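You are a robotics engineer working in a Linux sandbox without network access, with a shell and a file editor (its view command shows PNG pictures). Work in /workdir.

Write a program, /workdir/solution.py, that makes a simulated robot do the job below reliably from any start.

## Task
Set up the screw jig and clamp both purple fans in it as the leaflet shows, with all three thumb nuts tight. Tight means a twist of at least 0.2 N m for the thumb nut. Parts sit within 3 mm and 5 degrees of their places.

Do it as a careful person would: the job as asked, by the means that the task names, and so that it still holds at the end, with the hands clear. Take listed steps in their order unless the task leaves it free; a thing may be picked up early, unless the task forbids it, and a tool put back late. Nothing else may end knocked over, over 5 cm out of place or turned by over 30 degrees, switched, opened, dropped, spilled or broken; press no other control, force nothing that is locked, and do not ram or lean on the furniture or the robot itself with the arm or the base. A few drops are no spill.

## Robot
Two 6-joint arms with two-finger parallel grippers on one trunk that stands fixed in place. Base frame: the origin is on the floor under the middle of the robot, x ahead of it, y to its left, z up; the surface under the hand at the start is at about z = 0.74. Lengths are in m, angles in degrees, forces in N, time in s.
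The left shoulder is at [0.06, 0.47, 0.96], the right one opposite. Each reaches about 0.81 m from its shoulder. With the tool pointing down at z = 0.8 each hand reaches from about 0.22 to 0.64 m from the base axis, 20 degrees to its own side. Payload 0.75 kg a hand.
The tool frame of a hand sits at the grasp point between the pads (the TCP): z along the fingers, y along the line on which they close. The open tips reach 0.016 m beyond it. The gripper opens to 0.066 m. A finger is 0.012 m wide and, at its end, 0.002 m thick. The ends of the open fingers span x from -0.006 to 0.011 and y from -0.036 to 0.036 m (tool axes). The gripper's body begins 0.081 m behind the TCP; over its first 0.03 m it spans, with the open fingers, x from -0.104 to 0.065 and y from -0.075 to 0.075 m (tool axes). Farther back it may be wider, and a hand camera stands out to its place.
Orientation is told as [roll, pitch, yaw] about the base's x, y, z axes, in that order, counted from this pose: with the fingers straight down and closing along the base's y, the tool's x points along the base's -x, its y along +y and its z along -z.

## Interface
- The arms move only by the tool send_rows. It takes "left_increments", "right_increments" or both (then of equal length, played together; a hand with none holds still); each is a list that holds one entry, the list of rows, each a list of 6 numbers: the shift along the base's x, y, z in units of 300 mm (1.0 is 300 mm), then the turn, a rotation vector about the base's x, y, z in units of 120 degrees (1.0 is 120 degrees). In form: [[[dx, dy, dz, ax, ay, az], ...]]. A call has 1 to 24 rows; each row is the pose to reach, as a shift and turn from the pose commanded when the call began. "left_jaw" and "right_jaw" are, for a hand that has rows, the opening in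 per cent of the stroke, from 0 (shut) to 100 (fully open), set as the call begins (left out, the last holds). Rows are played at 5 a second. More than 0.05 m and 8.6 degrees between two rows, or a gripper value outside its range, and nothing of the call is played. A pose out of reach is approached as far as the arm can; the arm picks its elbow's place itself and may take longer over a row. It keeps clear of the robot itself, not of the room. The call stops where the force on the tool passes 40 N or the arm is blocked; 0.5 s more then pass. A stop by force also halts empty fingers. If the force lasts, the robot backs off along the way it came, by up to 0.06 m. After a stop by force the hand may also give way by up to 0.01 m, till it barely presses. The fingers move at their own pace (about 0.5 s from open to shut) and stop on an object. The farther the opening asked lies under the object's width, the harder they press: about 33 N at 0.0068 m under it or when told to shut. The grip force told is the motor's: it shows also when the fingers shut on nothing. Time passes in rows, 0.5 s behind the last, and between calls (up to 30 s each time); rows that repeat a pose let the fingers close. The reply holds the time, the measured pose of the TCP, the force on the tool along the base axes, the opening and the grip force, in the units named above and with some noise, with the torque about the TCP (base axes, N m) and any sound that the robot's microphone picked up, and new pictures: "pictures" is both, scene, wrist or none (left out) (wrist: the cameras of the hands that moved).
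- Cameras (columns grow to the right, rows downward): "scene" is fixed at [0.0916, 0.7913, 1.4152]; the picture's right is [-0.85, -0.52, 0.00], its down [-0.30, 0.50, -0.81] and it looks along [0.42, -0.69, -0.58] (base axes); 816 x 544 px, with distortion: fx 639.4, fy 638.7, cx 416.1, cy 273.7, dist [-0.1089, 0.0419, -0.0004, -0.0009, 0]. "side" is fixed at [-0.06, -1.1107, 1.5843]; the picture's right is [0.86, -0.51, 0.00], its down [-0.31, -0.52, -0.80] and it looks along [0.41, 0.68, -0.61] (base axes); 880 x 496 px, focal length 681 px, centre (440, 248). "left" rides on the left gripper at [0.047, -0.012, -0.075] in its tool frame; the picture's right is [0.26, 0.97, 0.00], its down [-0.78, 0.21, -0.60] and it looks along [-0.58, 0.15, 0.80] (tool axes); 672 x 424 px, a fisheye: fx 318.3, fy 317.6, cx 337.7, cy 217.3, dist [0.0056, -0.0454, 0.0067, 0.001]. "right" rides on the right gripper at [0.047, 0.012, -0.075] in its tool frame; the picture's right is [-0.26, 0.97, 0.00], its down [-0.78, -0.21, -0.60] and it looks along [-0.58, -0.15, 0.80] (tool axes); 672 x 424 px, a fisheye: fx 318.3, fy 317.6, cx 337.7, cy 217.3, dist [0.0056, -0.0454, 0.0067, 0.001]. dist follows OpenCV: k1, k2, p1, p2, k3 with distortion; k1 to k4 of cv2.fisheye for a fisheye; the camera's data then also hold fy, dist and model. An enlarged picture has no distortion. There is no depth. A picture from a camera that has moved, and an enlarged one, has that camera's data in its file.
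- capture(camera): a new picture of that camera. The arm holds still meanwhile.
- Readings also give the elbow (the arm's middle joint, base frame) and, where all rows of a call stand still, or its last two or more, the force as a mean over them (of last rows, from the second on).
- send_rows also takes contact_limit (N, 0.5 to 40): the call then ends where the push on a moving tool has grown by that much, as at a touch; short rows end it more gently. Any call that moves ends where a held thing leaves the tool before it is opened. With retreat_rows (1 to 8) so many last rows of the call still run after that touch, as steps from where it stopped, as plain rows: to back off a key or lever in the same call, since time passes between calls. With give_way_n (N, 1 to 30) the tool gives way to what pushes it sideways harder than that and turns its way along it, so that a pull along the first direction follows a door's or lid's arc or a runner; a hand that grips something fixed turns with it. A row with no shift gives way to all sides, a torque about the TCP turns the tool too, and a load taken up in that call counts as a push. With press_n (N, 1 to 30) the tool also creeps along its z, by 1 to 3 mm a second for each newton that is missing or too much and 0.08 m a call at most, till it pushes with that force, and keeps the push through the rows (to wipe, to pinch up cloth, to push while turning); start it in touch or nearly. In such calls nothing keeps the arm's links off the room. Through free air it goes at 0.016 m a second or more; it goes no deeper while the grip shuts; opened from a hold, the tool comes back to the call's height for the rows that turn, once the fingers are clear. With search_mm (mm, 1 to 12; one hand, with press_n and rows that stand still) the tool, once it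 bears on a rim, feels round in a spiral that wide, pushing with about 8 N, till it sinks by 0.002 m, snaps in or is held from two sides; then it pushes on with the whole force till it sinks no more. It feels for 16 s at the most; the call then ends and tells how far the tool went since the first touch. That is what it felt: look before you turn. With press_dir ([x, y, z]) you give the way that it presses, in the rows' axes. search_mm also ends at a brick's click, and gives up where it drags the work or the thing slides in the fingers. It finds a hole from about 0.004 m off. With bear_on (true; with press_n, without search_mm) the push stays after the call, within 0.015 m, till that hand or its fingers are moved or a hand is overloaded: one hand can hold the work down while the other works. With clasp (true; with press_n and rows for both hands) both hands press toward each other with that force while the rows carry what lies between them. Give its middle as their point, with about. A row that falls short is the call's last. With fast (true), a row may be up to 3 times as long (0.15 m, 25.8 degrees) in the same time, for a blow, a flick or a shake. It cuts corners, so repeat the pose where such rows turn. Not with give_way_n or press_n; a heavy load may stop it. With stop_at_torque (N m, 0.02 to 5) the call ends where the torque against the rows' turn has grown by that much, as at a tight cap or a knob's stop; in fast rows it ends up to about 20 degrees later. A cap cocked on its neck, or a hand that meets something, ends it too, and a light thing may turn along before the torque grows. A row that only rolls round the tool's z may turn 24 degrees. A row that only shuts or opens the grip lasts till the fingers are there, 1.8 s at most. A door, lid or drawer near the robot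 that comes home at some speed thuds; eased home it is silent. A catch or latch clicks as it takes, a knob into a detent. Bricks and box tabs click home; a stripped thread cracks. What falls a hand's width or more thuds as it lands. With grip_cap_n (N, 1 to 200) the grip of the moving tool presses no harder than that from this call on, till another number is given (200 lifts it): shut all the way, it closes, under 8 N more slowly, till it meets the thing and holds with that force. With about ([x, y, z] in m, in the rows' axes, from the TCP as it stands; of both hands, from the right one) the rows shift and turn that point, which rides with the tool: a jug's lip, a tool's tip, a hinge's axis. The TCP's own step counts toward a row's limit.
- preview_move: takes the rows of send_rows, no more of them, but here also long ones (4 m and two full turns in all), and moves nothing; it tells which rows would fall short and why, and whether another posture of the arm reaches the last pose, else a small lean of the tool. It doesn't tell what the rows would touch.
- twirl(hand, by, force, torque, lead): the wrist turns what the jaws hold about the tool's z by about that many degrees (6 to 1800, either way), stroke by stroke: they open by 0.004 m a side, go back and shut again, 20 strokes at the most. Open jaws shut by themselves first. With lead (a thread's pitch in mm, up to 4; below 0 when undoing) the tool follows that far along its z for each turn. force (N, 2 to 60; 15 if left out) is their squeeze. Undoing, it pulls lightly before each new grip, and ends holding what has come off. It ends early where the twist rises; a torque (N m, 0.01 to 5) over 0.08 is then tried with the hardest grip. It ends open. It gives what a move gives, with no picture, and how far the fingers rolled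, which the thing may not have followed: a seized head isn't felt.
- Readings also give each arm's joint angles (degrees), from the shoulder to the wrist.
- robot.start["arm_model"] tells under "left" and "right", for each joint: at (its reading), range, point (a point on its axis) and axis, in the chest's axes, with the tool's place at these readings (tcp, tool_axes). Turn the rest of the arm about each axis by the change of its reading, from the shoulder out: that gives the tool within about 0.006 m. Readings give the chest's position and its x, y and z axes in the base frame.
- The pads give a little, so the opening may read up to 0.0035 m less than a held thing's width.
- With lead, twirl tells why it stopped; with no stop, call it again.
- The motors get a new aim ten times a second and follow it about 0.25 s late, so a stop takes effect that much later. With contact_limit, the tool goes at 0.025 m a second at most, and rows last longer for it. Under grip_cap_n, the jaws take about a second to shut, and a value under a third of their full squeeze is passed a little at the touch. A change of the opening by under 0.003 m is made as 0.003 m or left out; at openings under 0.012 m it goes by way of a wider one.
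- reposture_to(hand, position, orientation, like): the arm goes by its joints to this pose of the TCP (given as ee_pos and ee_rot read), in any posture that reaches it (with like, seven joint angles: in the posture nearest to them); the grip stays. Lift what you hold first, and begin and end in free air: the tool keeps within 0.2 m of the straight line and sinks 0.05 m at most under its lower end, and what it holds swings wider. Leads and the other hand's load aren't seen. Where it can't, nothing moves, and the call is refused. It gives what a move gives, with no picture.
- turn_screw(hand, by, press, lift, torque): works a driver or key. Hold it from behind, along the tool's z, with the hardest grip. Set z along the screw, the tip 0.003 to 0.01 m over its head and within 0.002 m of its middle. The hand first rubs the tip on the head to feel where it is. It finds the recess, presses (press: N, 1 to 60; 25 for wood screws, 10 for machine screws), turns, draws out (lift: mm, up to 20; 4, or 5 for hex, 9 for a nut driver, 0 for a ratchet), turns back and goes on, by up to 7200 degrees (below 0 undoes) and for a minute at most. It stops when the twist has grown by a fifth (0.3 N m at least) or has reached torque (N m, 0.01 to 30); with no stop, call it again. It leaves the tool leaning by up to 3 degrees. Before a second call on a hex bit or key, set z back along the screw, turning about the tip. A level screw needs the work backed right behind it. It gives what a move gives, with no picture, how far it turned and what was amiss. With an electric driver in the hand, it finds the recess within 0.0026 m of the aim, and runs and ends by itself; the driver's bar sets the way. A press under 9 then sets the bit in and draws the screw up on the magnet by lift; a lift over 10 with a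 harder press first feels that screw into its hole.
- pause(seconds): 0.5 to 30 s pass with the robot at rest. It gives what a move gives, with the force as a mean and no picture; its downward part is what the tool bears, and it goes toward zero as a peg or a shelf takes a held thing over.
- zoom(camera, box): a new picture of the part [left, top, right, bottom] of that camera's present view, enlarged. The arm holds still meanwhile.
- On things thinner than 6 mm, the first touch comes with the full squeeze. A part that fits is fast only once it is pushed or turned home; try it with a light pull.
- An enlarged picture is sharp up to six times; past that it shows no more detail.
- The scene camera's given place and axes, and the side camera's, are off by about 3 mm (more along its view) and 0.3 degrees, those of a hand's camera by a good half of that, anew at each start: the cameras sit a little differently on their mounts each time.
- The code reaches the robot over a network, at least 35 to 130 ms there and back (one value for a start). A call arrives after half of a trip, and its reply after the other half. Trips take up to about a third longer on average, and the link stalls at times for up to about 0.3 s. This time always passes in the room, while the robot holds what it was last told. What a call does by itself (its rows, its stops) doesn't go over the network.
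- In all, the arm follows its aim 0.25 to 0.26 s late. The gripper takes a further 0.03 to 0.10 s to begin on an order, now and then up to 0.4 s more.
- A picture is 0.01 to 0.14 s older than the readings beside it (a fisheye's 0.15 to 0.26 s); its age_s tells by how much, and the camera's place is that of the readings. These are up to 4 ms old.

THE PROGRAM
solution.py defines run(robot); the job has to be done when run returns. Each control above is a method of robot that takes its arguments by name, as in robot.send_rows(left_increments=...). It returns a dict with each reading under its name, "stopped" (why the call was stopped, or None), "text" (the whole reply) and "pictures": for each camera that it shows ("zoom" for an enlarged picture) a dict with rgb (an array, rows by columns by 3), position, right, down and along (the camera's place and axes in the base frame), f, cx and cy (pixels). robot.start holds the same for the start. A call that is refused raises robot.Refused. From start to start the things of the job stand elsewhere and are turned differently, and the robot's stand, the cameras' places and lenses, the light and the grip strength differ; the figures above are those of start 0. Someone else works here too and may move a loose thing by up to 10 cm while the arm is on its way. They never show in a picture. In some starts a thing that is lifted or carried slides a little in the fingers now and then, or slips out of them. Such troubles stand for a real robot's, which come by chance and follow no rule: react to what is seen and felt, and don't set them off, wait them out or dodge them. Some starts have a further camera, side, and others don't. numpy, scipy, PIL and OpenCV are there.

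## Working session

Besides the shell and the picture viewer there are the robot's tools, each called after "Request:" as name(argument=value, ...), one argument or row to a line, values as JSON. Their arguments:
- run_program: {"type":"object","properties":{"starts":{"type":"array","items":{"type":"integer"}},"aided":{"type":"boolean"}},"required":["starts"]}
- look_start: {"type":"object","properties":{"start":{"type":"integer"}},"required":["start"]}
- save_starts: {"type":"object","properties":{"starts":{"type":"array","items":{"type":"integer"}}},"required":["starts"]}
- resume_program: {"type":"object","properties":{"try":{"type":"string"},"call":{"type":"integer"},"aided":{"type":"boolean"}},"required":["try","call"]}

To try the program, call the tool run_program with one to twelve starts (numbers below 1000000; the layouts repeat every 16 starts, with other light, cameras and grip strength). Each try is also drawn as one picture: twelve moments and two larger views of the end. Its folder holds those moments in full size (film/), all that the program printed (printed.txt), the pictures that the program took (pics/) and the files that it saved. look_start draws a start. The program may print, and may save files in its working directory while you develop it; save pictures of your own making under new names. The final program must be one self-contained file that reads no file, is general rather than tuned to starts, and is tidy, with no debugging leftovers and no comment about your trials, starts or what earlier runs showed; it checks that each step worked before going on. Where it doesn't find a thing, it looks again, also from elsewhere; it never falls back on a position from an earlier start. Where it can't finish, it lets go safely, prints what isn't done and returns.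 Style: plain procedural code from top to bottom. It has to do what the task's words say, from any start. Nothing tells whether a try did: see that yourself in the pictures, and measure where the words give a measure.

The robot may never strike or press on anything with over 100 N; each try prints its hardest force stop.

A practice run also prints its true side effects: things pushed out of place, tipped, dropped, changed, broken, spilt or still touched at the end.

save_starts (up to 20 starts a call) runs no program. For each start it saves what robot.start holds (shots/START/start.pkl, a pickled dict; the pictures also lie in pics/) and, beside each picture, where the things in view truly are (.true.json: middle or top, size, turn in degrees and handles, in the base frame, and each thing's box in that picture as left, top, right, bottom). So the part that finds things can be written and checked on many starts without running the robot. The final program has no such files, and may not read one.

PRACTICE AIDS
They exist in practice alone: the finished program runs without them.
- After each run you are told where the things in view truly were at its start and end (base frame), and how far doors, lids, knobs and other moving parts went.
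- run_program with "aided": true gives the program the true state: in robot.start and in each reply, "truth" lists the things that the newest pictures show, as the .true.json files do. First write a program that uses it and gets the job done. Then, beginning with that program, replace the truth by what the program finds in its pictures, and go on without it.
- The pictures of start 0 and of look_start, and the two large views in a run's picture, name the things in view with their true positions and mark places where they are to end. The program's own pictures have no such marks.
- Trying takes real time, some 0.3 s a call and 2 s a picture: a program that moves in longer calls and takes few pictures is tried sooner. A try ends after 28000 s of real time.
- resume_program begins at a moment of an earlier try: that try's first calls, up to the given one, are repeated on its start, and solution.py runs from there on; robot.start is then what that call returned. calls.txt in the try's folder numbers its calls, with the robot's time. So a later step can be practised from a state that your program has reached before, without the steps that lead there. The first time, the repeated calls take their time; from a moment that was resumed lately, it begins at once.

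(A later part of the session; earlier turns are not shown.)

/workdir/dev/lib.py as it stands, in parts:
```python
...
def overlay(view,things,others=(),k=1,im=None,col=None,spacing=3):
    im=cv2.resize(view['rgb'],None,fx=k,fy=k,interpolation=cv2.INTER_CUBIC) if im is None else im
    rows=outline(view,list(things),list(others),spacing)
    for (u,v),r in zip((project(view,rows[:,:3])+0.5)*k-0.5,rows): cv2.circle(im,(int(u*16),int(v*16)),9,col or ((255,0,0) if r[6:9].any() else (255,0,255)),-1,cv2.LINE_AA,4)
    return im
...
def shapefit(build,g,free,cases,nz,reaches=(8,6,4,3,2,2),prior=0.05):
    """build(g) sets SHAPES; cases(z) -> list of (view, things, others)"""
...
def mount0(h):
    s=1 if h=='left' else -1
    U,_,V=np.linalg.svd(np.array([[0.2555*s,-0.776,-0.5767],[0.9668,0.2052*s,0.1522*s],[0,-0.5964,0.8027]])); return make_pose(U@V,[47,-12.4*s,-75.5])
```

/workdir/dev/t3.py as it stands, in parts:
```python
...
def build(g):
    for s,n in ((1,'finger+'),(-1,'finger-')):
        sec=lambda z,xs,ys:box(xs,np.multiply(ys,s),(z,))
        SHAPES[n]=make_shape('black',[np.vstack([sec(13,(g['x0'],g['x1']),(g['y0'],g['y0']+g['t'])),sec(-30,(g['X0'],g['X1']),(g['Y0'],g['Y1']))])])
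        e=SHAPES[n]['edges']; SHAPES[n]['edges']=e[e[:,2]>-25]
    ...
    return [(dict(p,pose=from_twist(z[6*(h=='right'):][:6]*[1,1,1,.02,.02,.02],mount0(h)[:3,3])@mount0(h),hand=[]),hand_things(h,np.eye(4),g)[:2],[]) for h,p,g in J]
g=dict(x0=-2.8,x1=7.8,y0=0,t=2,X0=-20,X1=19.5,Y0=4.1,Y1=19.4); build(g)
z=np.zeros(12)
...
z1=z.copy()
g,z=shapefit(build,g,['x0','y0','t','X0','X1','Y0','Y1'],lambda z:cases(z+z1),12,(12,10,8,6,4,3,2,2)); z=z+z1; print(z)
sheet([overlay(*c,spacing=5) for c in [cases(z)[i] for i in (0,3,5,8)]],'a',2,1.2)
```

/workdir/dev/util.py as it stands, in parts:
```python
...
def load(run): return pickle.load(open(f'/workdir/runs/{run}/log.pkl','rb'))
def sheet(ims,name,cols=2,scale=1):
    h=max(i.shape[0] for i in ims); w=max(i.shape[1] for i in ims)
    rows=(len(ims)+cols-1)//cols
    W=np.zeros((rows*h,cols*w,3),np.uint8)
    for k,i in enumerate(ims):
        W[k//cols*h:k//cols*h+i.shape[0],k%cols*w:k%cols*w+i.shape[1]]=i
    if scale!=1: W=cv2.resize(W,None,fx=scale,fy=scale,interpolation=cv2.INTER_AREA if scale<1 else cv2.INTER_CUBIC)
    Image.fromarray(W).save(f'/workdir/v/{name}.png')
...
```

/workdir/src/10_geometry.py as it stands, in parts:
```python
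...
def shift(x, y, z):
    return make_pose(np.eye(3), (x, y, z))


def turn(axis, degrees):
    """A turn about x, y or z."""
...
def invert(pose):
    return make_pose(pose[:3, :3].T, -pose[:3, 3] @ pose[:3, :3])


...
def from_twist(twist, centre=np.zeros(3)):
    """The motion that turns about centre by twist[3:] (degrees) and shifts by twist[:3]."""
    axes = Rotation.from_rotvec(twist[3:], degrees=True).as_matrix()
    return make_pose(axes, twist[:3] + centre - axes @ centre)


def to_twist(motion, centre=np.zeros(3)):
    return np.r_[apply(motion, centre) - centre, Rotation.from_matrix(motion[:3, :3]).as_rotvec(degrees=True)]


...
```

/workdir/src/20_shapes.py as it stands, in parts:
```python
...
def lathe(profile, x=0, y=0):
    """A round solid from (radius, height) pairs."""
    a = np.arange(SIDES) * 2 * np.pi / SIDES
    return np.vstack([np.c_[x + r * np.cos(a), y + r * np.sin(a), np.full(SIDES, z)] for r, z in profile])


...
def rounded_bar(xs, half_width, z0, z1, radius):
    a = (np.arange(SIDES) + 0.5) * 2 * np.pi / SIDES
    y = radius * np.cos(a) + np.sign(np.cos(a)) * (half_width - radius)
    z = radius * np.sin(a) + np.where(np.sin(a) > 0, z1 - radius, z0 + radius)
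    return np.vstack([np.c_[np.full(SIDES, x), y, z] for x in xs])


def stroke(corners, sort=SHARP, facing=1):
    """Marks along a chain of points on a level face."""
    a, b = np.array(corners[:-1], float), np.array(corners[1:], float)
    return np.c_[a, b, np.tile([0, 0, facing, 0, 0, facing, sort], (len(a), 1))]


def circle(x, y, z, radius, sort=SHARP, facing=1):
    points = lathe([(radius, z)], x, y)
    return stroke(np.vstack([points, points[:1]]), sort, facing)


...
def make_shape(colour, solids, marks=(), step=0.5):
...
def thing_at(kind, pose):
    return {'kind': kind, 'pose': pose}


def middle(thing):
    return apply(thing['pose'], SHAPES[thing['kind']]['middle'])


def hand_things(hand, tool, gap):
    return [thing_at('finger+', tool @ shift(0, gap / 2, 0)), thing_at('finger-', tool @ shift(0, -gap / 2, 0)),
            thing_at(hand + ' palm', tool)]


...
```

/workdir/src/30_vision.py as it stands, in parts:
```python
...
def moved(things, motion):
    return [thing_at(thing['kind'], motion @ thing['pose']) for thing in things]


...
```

View /workdir/v/a.png

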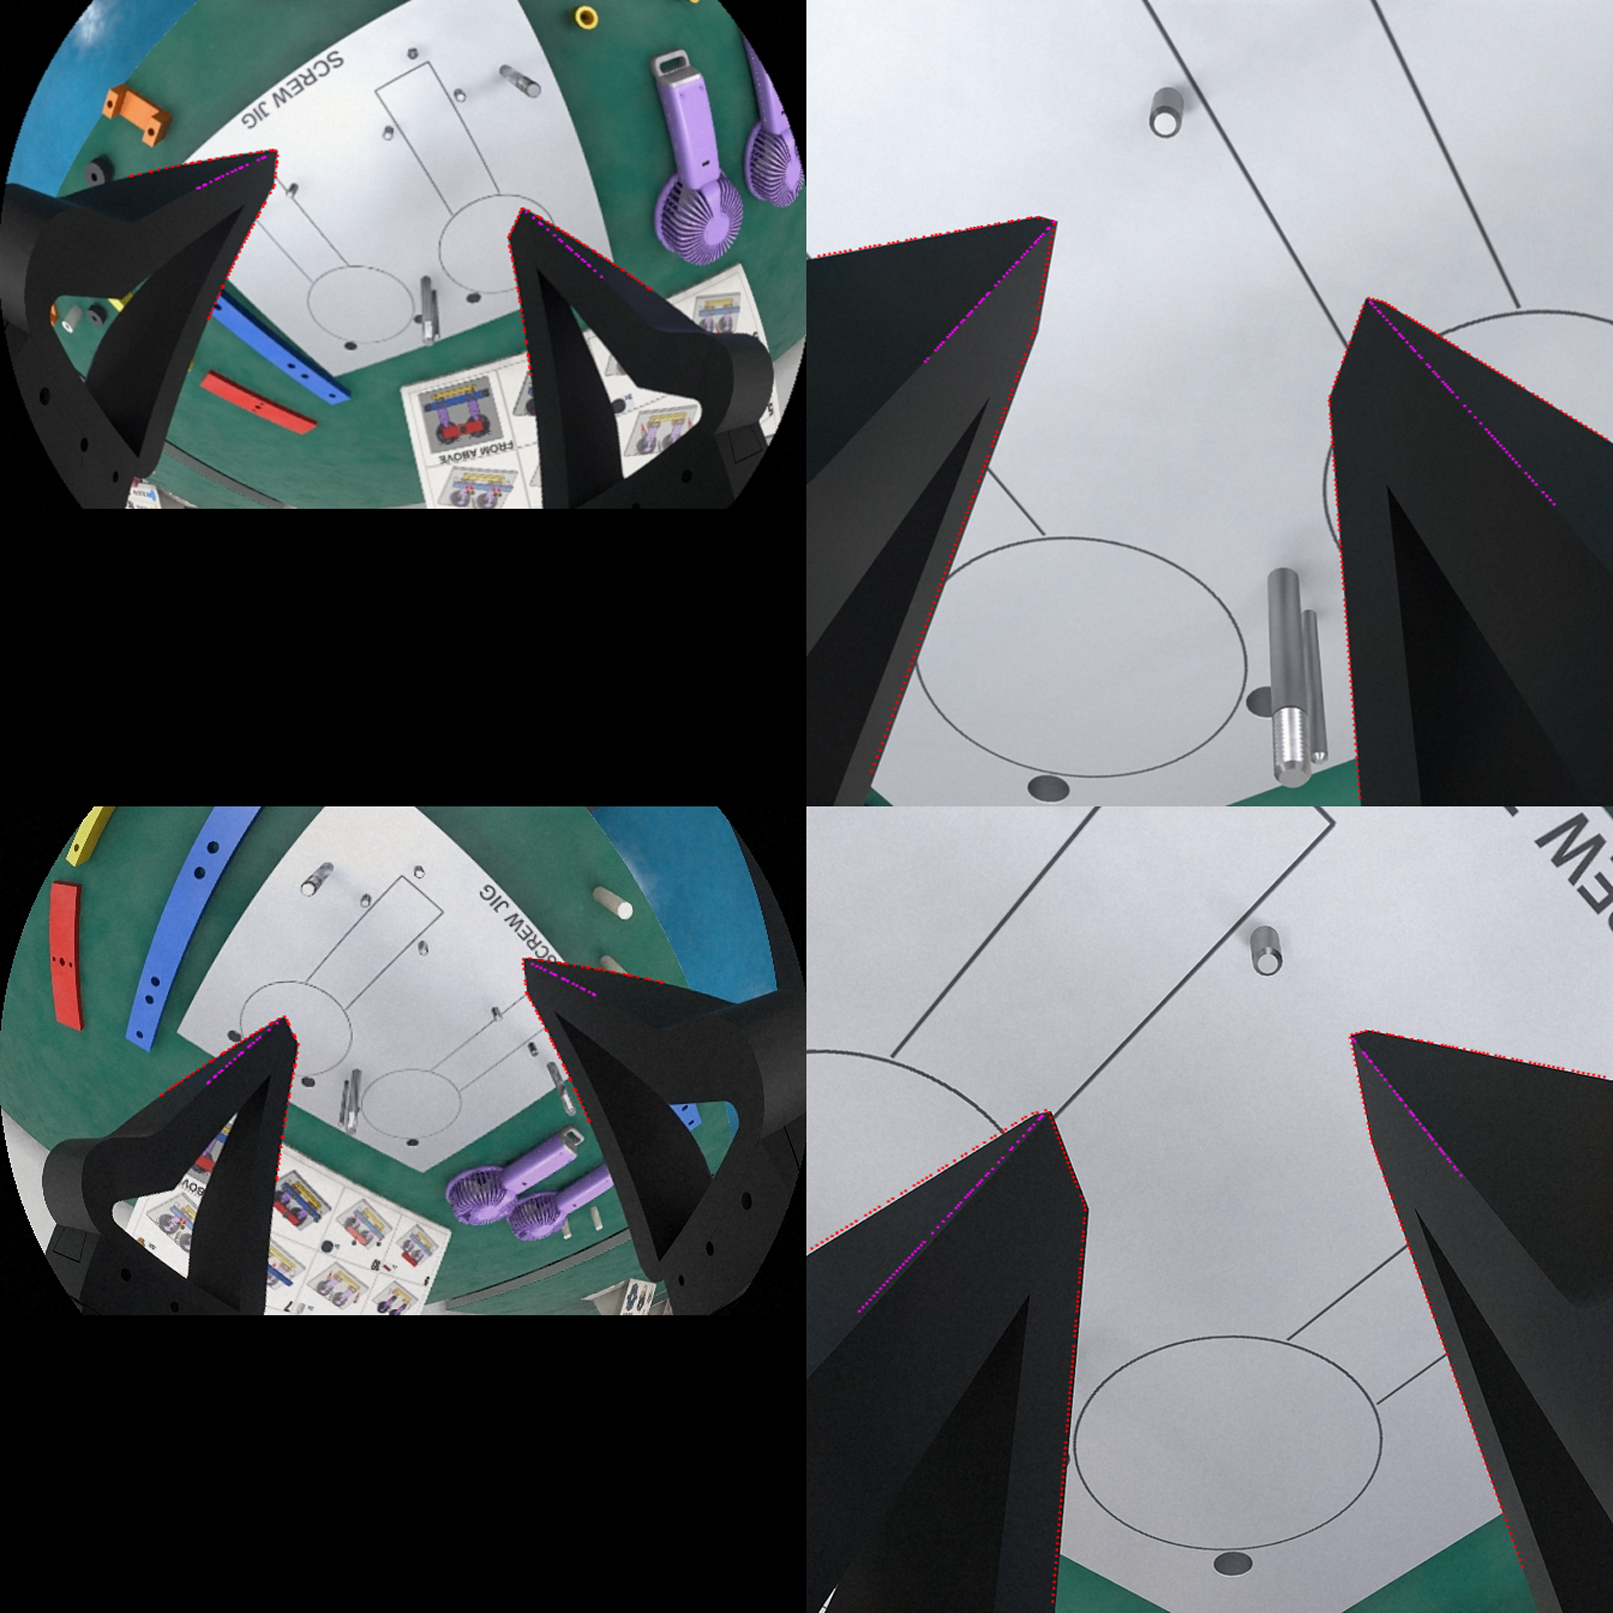

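```bash
cd /workdir; python - <<'E'
s=open('dev/t3.py').read()
s=s.replace("sec=lambda z,xs,ys:box(xs,np.multiply(ys,s),(z,))","sec=lambda z,xs,ys:box(np.add(xs,s*g['dx']),np.multiply(ys,s),(z+s*g['dz'],))")
s=s.replace("g=dict(x0=-2.8,x1=7.8,y0=0,t=2,X0=-20,X1=19.5,Y0=4.1,Y1=19.4)","g=dict(x0=-2.13,x1=7.8,y0=-0.2,t=1.5,X0=-17.2,X1=16.4,Y0=3.96,Y1=20.4,dx=0,dz=0)")
s=s.replace("['x0','y0',","['dx','dz','x0','y0',")
s+='''
out=[]
for k in range(16):
    st=pickle.load(open(f'shots/{k}/start.pkl','rb'))
    for h in ('left','right'):
        v=dict(st['pictures'][h],pose=mount0(h),hand=[]); t=hand_things(h,np.eye(4),66)[:2]
        r=fit(v,t,[],[(mount0(h),[2,2,2,.03,.03,.03])]); out.append(np.r_[to_twist(invert(r['motion']),mount0(h)[:3,3])[:3],r['share'],st[h+'_grip_width']*1000])
out=np.array(out).reshape(16,10); print(out[:6]); print(out.mean(0),out.std(0),out.min(0))
'''
open('dev/t3.py','w').write(s)
E
python dev/t3.py
cat > dev/t4.py <<'E'
exec(open('dev/lib.py').read())
V,F=pickle.load(open('dev/m14.pkl','rb'))
def mmp(M): M=M.copy(); M[:3,3]*=1000; return M
C=[]
for (pic,cam),fi in zip(V,([0],[0,1],[0,1],[0])):
    cam=mmp(cam); hand=hand_things('left',cam@invert(from_twist(np.array([-1,2.4,.3,0,0,0]))@mount0('left')),66)[:2]
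    fans=[thing_at('fan',mmp(f)) for f in F]
    for i in fi: C.append((dict(pic,pose=cam,hand=hand),fans[i],[fans[1-i]]))
L=load('005_start12'); Ms=pickle.load(open('dev/m13.pkl','rb')); cam=shift(445,50,758)@turn('z',-90)@invert(mmp(Ms['scene']))
Z=[l['pics']['zoom'] for l in L if l['tag'][0]=='part'][9:11]
tr=[t for t in json.load(open('shots/12/pics/000_side.true.json'))['things'] if 'fan' in t['name']]
fans=[thing_at('fan',shift(*np.array(t['centre'])*1000)@turn('z',t['yaw']+90)@turn('y',-4)@shift(48.5,0,-21)) for t in sorted(tr,key=lambda t:t['centre'][1])]
print([f['pose'][:3,3] for f in fans])
for i in (0,1): C.append((dict(Z[i],pose=cam,hand=[]),fans[i],[fans[1-i]]))
def build(g):
    r=g['r']; zc=g['zc']
    solids=[lathe([(r-1.8,zc-g['th']),(r-.5,zc-g['th']*.6),(r,zc),(r-.5,zc+g['th']*.6),(r-1.8,zc+g['th'])]),
       lathe([(g['c0'],zc+g['th']),(g['c1'],22),(g['c2'],28),(g['c3'],33),(28,g['z4']),(g['hub'],42.2)]),
       rounded_bar((g['e'],-38),g['w'],g['b'],g['t'],g['q']),rounded_bar((g['le'],g['e']),g['lw'],g['lb'],g['lt'],4)]
    marks=[circle(g['sx'],y,g['t'],0.5,PRINTED) for y in (-10.5,10.5)]+[stroke([(g['ux'],-3,g['t']),(g['ux'],3,g['t'])],PRINTED),circle(0,0,42.2,g['hub'])]
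    SHAPES['fan']=make_shape('purple',solids,marks,1)
g=dict(r=46,zc=3.5,th=3.5,c0=41.5,c1=41,c2=39.5,c3=35.5,z4=38,hub=14.5,e=-124,w=18,b=5.5,t=31,q=6,le=-143,lw=16.5,lb=13,lt=23.5,sx=-116.5,ux=-58); build(g)
for i,(v,f,o) in enumerate(C):
    r=fit(v,[f],o,[(f['pose'],[3,3,2,.5,.5,1] if i<6 else [1,1,1,.1,.5,.5])]); print(r['share'],to_twist(r['motion'],middle(f))); C[i]=(v,moved([f],r['motion'])[0],o)
def cases(z): return [(v,[thing_at('fan',f['pose']@from_twist(z[6*i:6*i+6]*([1,1,1,.3,.3,.3] if i<6 else [.2,.2,.05,.02,.1,.1])))],o) for i,(v,f,o) in enumerate(C)]
g,z=shapefit(build,g,list(g),cases,6*len(C),(8,6,5,4,3,3),1)
print([np.degrees(np.arcsin(c[1][0]['pose'][2,0])).round(1) for c in cases(z)],[c[1][0]['pose'][2,3].round(1) for c in cases(z)])
sheet([overlay(*c) for c in [cases(z)[i] for i in (0,2,4,5,6,7)]],'a',3,0.8)
E
time python dev/t4.py
```

```text
0.884 [-0.81  2.5  -0.32 -0.    0.    0.  ]
0.9574468085106383 [ 0.2  -0.14 -2.46 -0.   -0.    0.  ]
dx=0.01 dz=0.07 x0=-2.05 y0=-0.24 t=1.60 X0=-17.26 X1=16.47 Y0=3.98 Y1=20.26 | n 1294 / 1644 rms 0.38
[-1.03  2.38  0.34 -7.    1.33  1.33 -0.03 -0.3  -1.8  -1.49 -0.83 -1.92]
[[-1.04  2.54  0.3   0.73 66.   -0.11 -0.25 -1.67  0.85 66.  ]
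 [ 1.48  0.04 -2.58  0.82 65.9   0.89 -0.98 -6.26  0.83 65.9 ]
 [-2.19  0.42 -2.75  0.78 66.   -0.21 -0.52 -1.69  0.87 66.  ]
 [ 0.52 -0.44 -3.38  0.86 66.1   1.01  0.76 -2.58  0.83 66.1 ]
 [-0.88 -0.16 -3.17  0.94 66.   -1.32  1.61 -1.2   0.89 66.  ]
 [ 1.39 -0.06 -3.88  0.88 66.   -0.12  1.1  -1.79  0.74 66.  ]]
[-0.67  0.45 -2.53  0.84 65.99 -0.42 -0.07 -2.48  0.86 65.99] [1.21 1.03 1.42 0.07 0.05 1.56 1.39 2.18 0.05 0.05] [-2.42 -1.43 -4.83  0.68 65.9  -4.81 -2.33 -6.26  0.74 65.9 ]
[array([563.57, 287.79, 743.43]), array([526.85, 411.  , 743.43])]
0.6285211267605634 [ 0.68 -3.17  1.02 -0.23  1.06  0.63]
0.6539379474940334 [ 0.45 -2.04 -0.44 -0.53  0.6   1.21]
0.6508620689655172 [-1.71 -1.74  0.99  0.19  0.28  0.46]
0.6428571428571429 [-0.02 -2.01 -0.79 -0.35  0.98  0.01]
0.603411513859275 [-0.08 -2.43 -1.05 -0.09  1.78 -0.18]
0.609271523178808 [ 0.73 -4.15 -1.76 -0.49  0.03  0.49]
0.487964989059081 [ 0.03  0.25 -0.34  0.01  0.15  0.24]
0.45359749739311783 [ 1.87  1.6   2.34 -0.04 -0.31  0.66]
r=46.52 zc=4.24 th=2.42 c0=42.39 c1=41.34 c2=39.67 c3=36.01 z4=40.53 hub=15.19 e=-123.36 w=17.98 b=6.15 t=32.14 q=6.18 le=-140.80 lw=16.60 lb=13.05 lt=19.71 sx=-116.75 ux=-57.36 | n 1943 / 3274 rms 0.45
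[np.float64(3.1), np.float64(3.4), np.float64(3.7), np.float64(2.7), np.float64(2.2), np.float64(3.7), np.float64(3.9), np.float64(4.3)] [np.float64(743.2), np.float64(742.2), np.float64(742.0), np.float64(740.5), np.float64(739.1), np.float64(742.0), np.float64(742.9), np.float64(746.1)]
real	0m32.063s
user	0m45.226s
sys	0m0.332s
```

View /workdir/v/a.png

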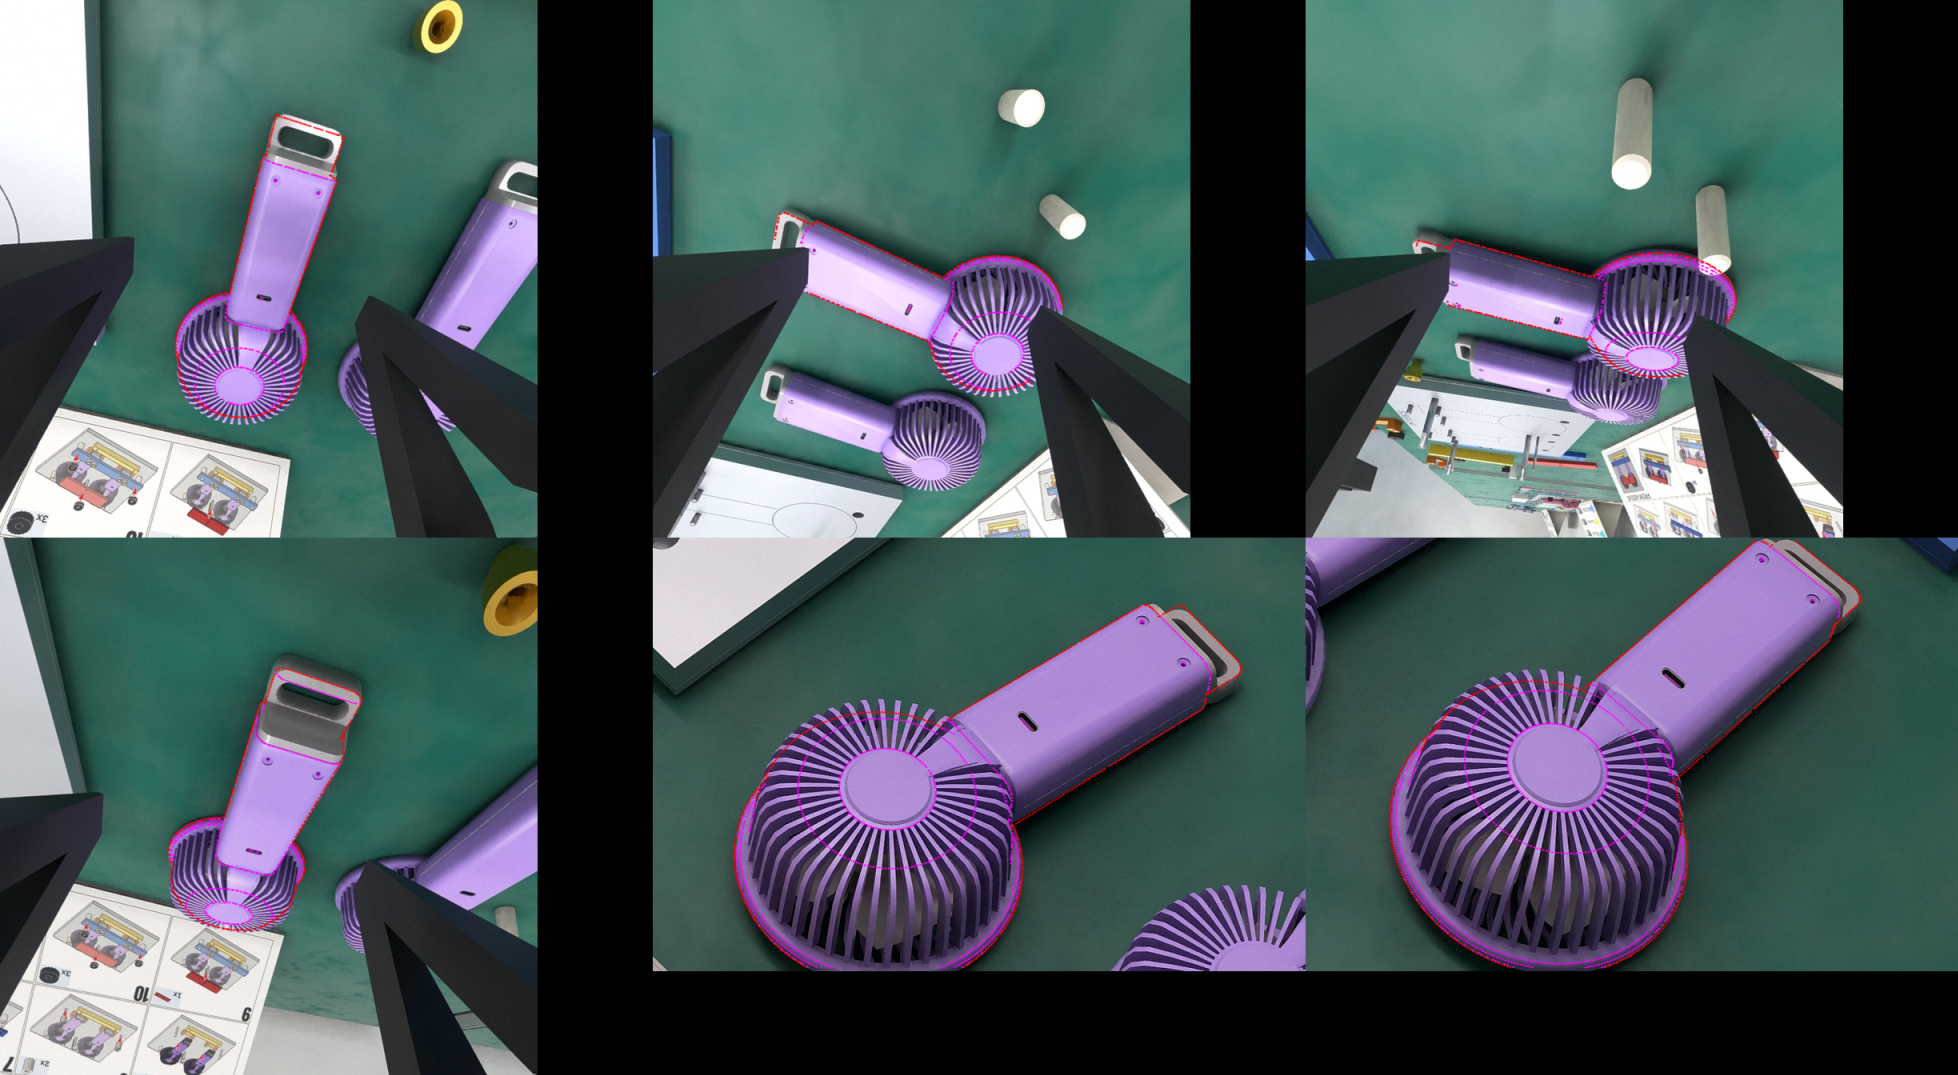

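```bash
cd /workdir && ls -la . src dev runs
```

```text
.:
total 52
drwxr-xr-x  9 agent agent 4096 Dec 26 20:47 .
drwxr-xr-x 22 root  root  4096 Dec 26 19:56 ..
drwxr-xr-x  2 agent agent 4096 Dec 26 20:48 dev
drwxr-xr-x  2 agent agent 4096 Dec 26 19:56 pics
drwxr-xr-x 11 agent agent 4096 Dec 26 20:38 runs
drwxr-xr-x 18 agent agent 4096 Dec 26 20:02 shots
-rw-r--r--  1 agent agent 8571 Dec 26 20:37 solution.py
drwxr-xr-x  2 agent agent 4096 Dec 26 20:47 src
drwxr-xr-x  3 agent agent 4096 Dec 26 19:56 start0
drwxr-xr-x  2 agent agent 4096 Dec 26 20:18 v

dev:
total 5912
drwxr-xr-x 2 agent agent    4096 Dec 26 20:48 .
drwxr-xr-x 9 agent agent    4096 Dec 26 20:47 ..
-rw-r--r-- 1 agent agent    1251 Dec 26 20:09 base.py
-rw-r--r-- 1 agent agent    1675 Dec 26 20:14 cam.py
-rw-r--r-- 1 agent agent    6158 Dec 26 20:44 dim.py
-rw-r--r-- 1 agent agent    1578 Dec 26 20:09 e2.py
-rw-r--r-- 1 agent agent    1725 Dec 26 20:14 e3.py
-rw-r--r-- 1 agent agent    1235 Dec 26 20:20 e4.py
-rw-r--r-- 1 agent agent    1233 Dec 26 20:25 e5.py
-rw-r--r-- 1 agent agent    3330 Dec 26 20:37 e8.py
-rw-r--r-- 1 agent agent    2315 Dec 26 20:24 kin.py
-rw-r--r-- 1 agent agent    3033 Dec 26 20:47 lib.py
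-rw-r--r-- 1 agent agent    3332 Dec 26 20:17 m1.py
-rw-r--r-- 1 agent agent     536 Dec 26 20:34 m10.py
-rw-r--r-- 1 agent agent    1357 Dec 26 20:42 m11.py
-rw-r--r-- 1 agent agent    3817 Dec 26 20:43 m12.pkl
-rw-r--r-- 1 agent agent     862 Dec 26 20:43 m12.py
-rw-r--r-- 1 agent agent     457 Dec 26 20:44 m13.pkl
-rw-r--r-- 1 agent agent    3108 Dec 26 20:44 m13.py
-rw-r--r-- 1 agent agent 5421620 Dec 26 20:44 m14.pkl
-rw-r--r-- 1 agent agent    1248 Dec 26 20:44 m14.py
-rw-r--r-- 1 agent agent  480805 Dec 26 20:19 m2.pkl
-rw-r--r-- 1 agent agent    1344 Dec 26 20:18 m2.py
-rw-r--r-- 1 agent agent     699 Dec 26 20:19 m3.py
-rw-r--r-- 1 agent agent     753 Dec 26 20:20 m4.py
-rw-r--r-- 1 agent agent     679 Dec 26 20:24 m5.py
-rw-r--r-- 1 agent agent     543 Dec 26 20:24 m6.py
-rw-r--r-- 1 agent agent     858 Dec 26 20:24 m7.py
-rw-r--r-- 1 agent agent     660 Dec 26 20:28 m8.py
-rw-r--r-- 1 agent agent    2081 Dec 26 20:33 m9.py
-rw-r--r-- 1 agent agent     387 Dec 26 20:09 t1.py
-rw-r--r-- 1 agent agent     859 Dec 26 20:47 t2.py
-rw-r--r-- 1 agent agent    1864 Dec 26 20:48 t3.py
-rw-r--r-- 1 agent agent    2348 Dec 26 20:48 t4.py
-rw-r--r-- 1 agent agent    1580 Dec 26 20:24 util.py
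-rw-r--r-- 1 agent agent    7674 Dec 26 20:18 vis0.py

runs:
total 44
drwxr-xr-x 11 agent agent 4096 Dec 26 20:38 .
drwxr-xr-x  9 agent agent 4096 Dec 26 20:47 ..
drwxr-xr-x  4 agent agent 4096 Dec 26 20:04 002_start0
drwxr-xr-x  4 agent agent 4096 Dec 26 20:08 003_start0
drwxr-xr-x  4 agent agent 4096 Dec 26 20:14 004_start0
drwxr-xr-x  4 agent agent 4096 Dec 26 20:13 004_start16
drwxr-xr-x  4 agent agent 4096 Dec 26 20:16 005_start12
drwxr-xr-x  4 agent agent 4096 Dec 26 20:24 006_start0
drwxr-xr-x  4 agent agent 4096 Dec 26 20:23 006_start3
drwxr-xr-x  4 agent agent 4096 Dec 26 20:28 007_start0
drwxr-xr-x  4 agent agent 4096 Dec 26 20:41 008_start0

src:
total 40
drwxr-xr-x 2 agent agent  4096 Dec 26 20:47 .
drwxr-xr-x 9 agent agent  4096 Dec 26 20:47 ..
-rw-r--r-- 1 agent agent  2069 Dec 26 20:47 10_geometry.py
-rw-r--r-- 1 agent agent  9541 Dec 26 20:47 20_shapes.py
-rw-r--r-- 1 agent agent 12368 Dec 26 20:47 30_vision.py
```

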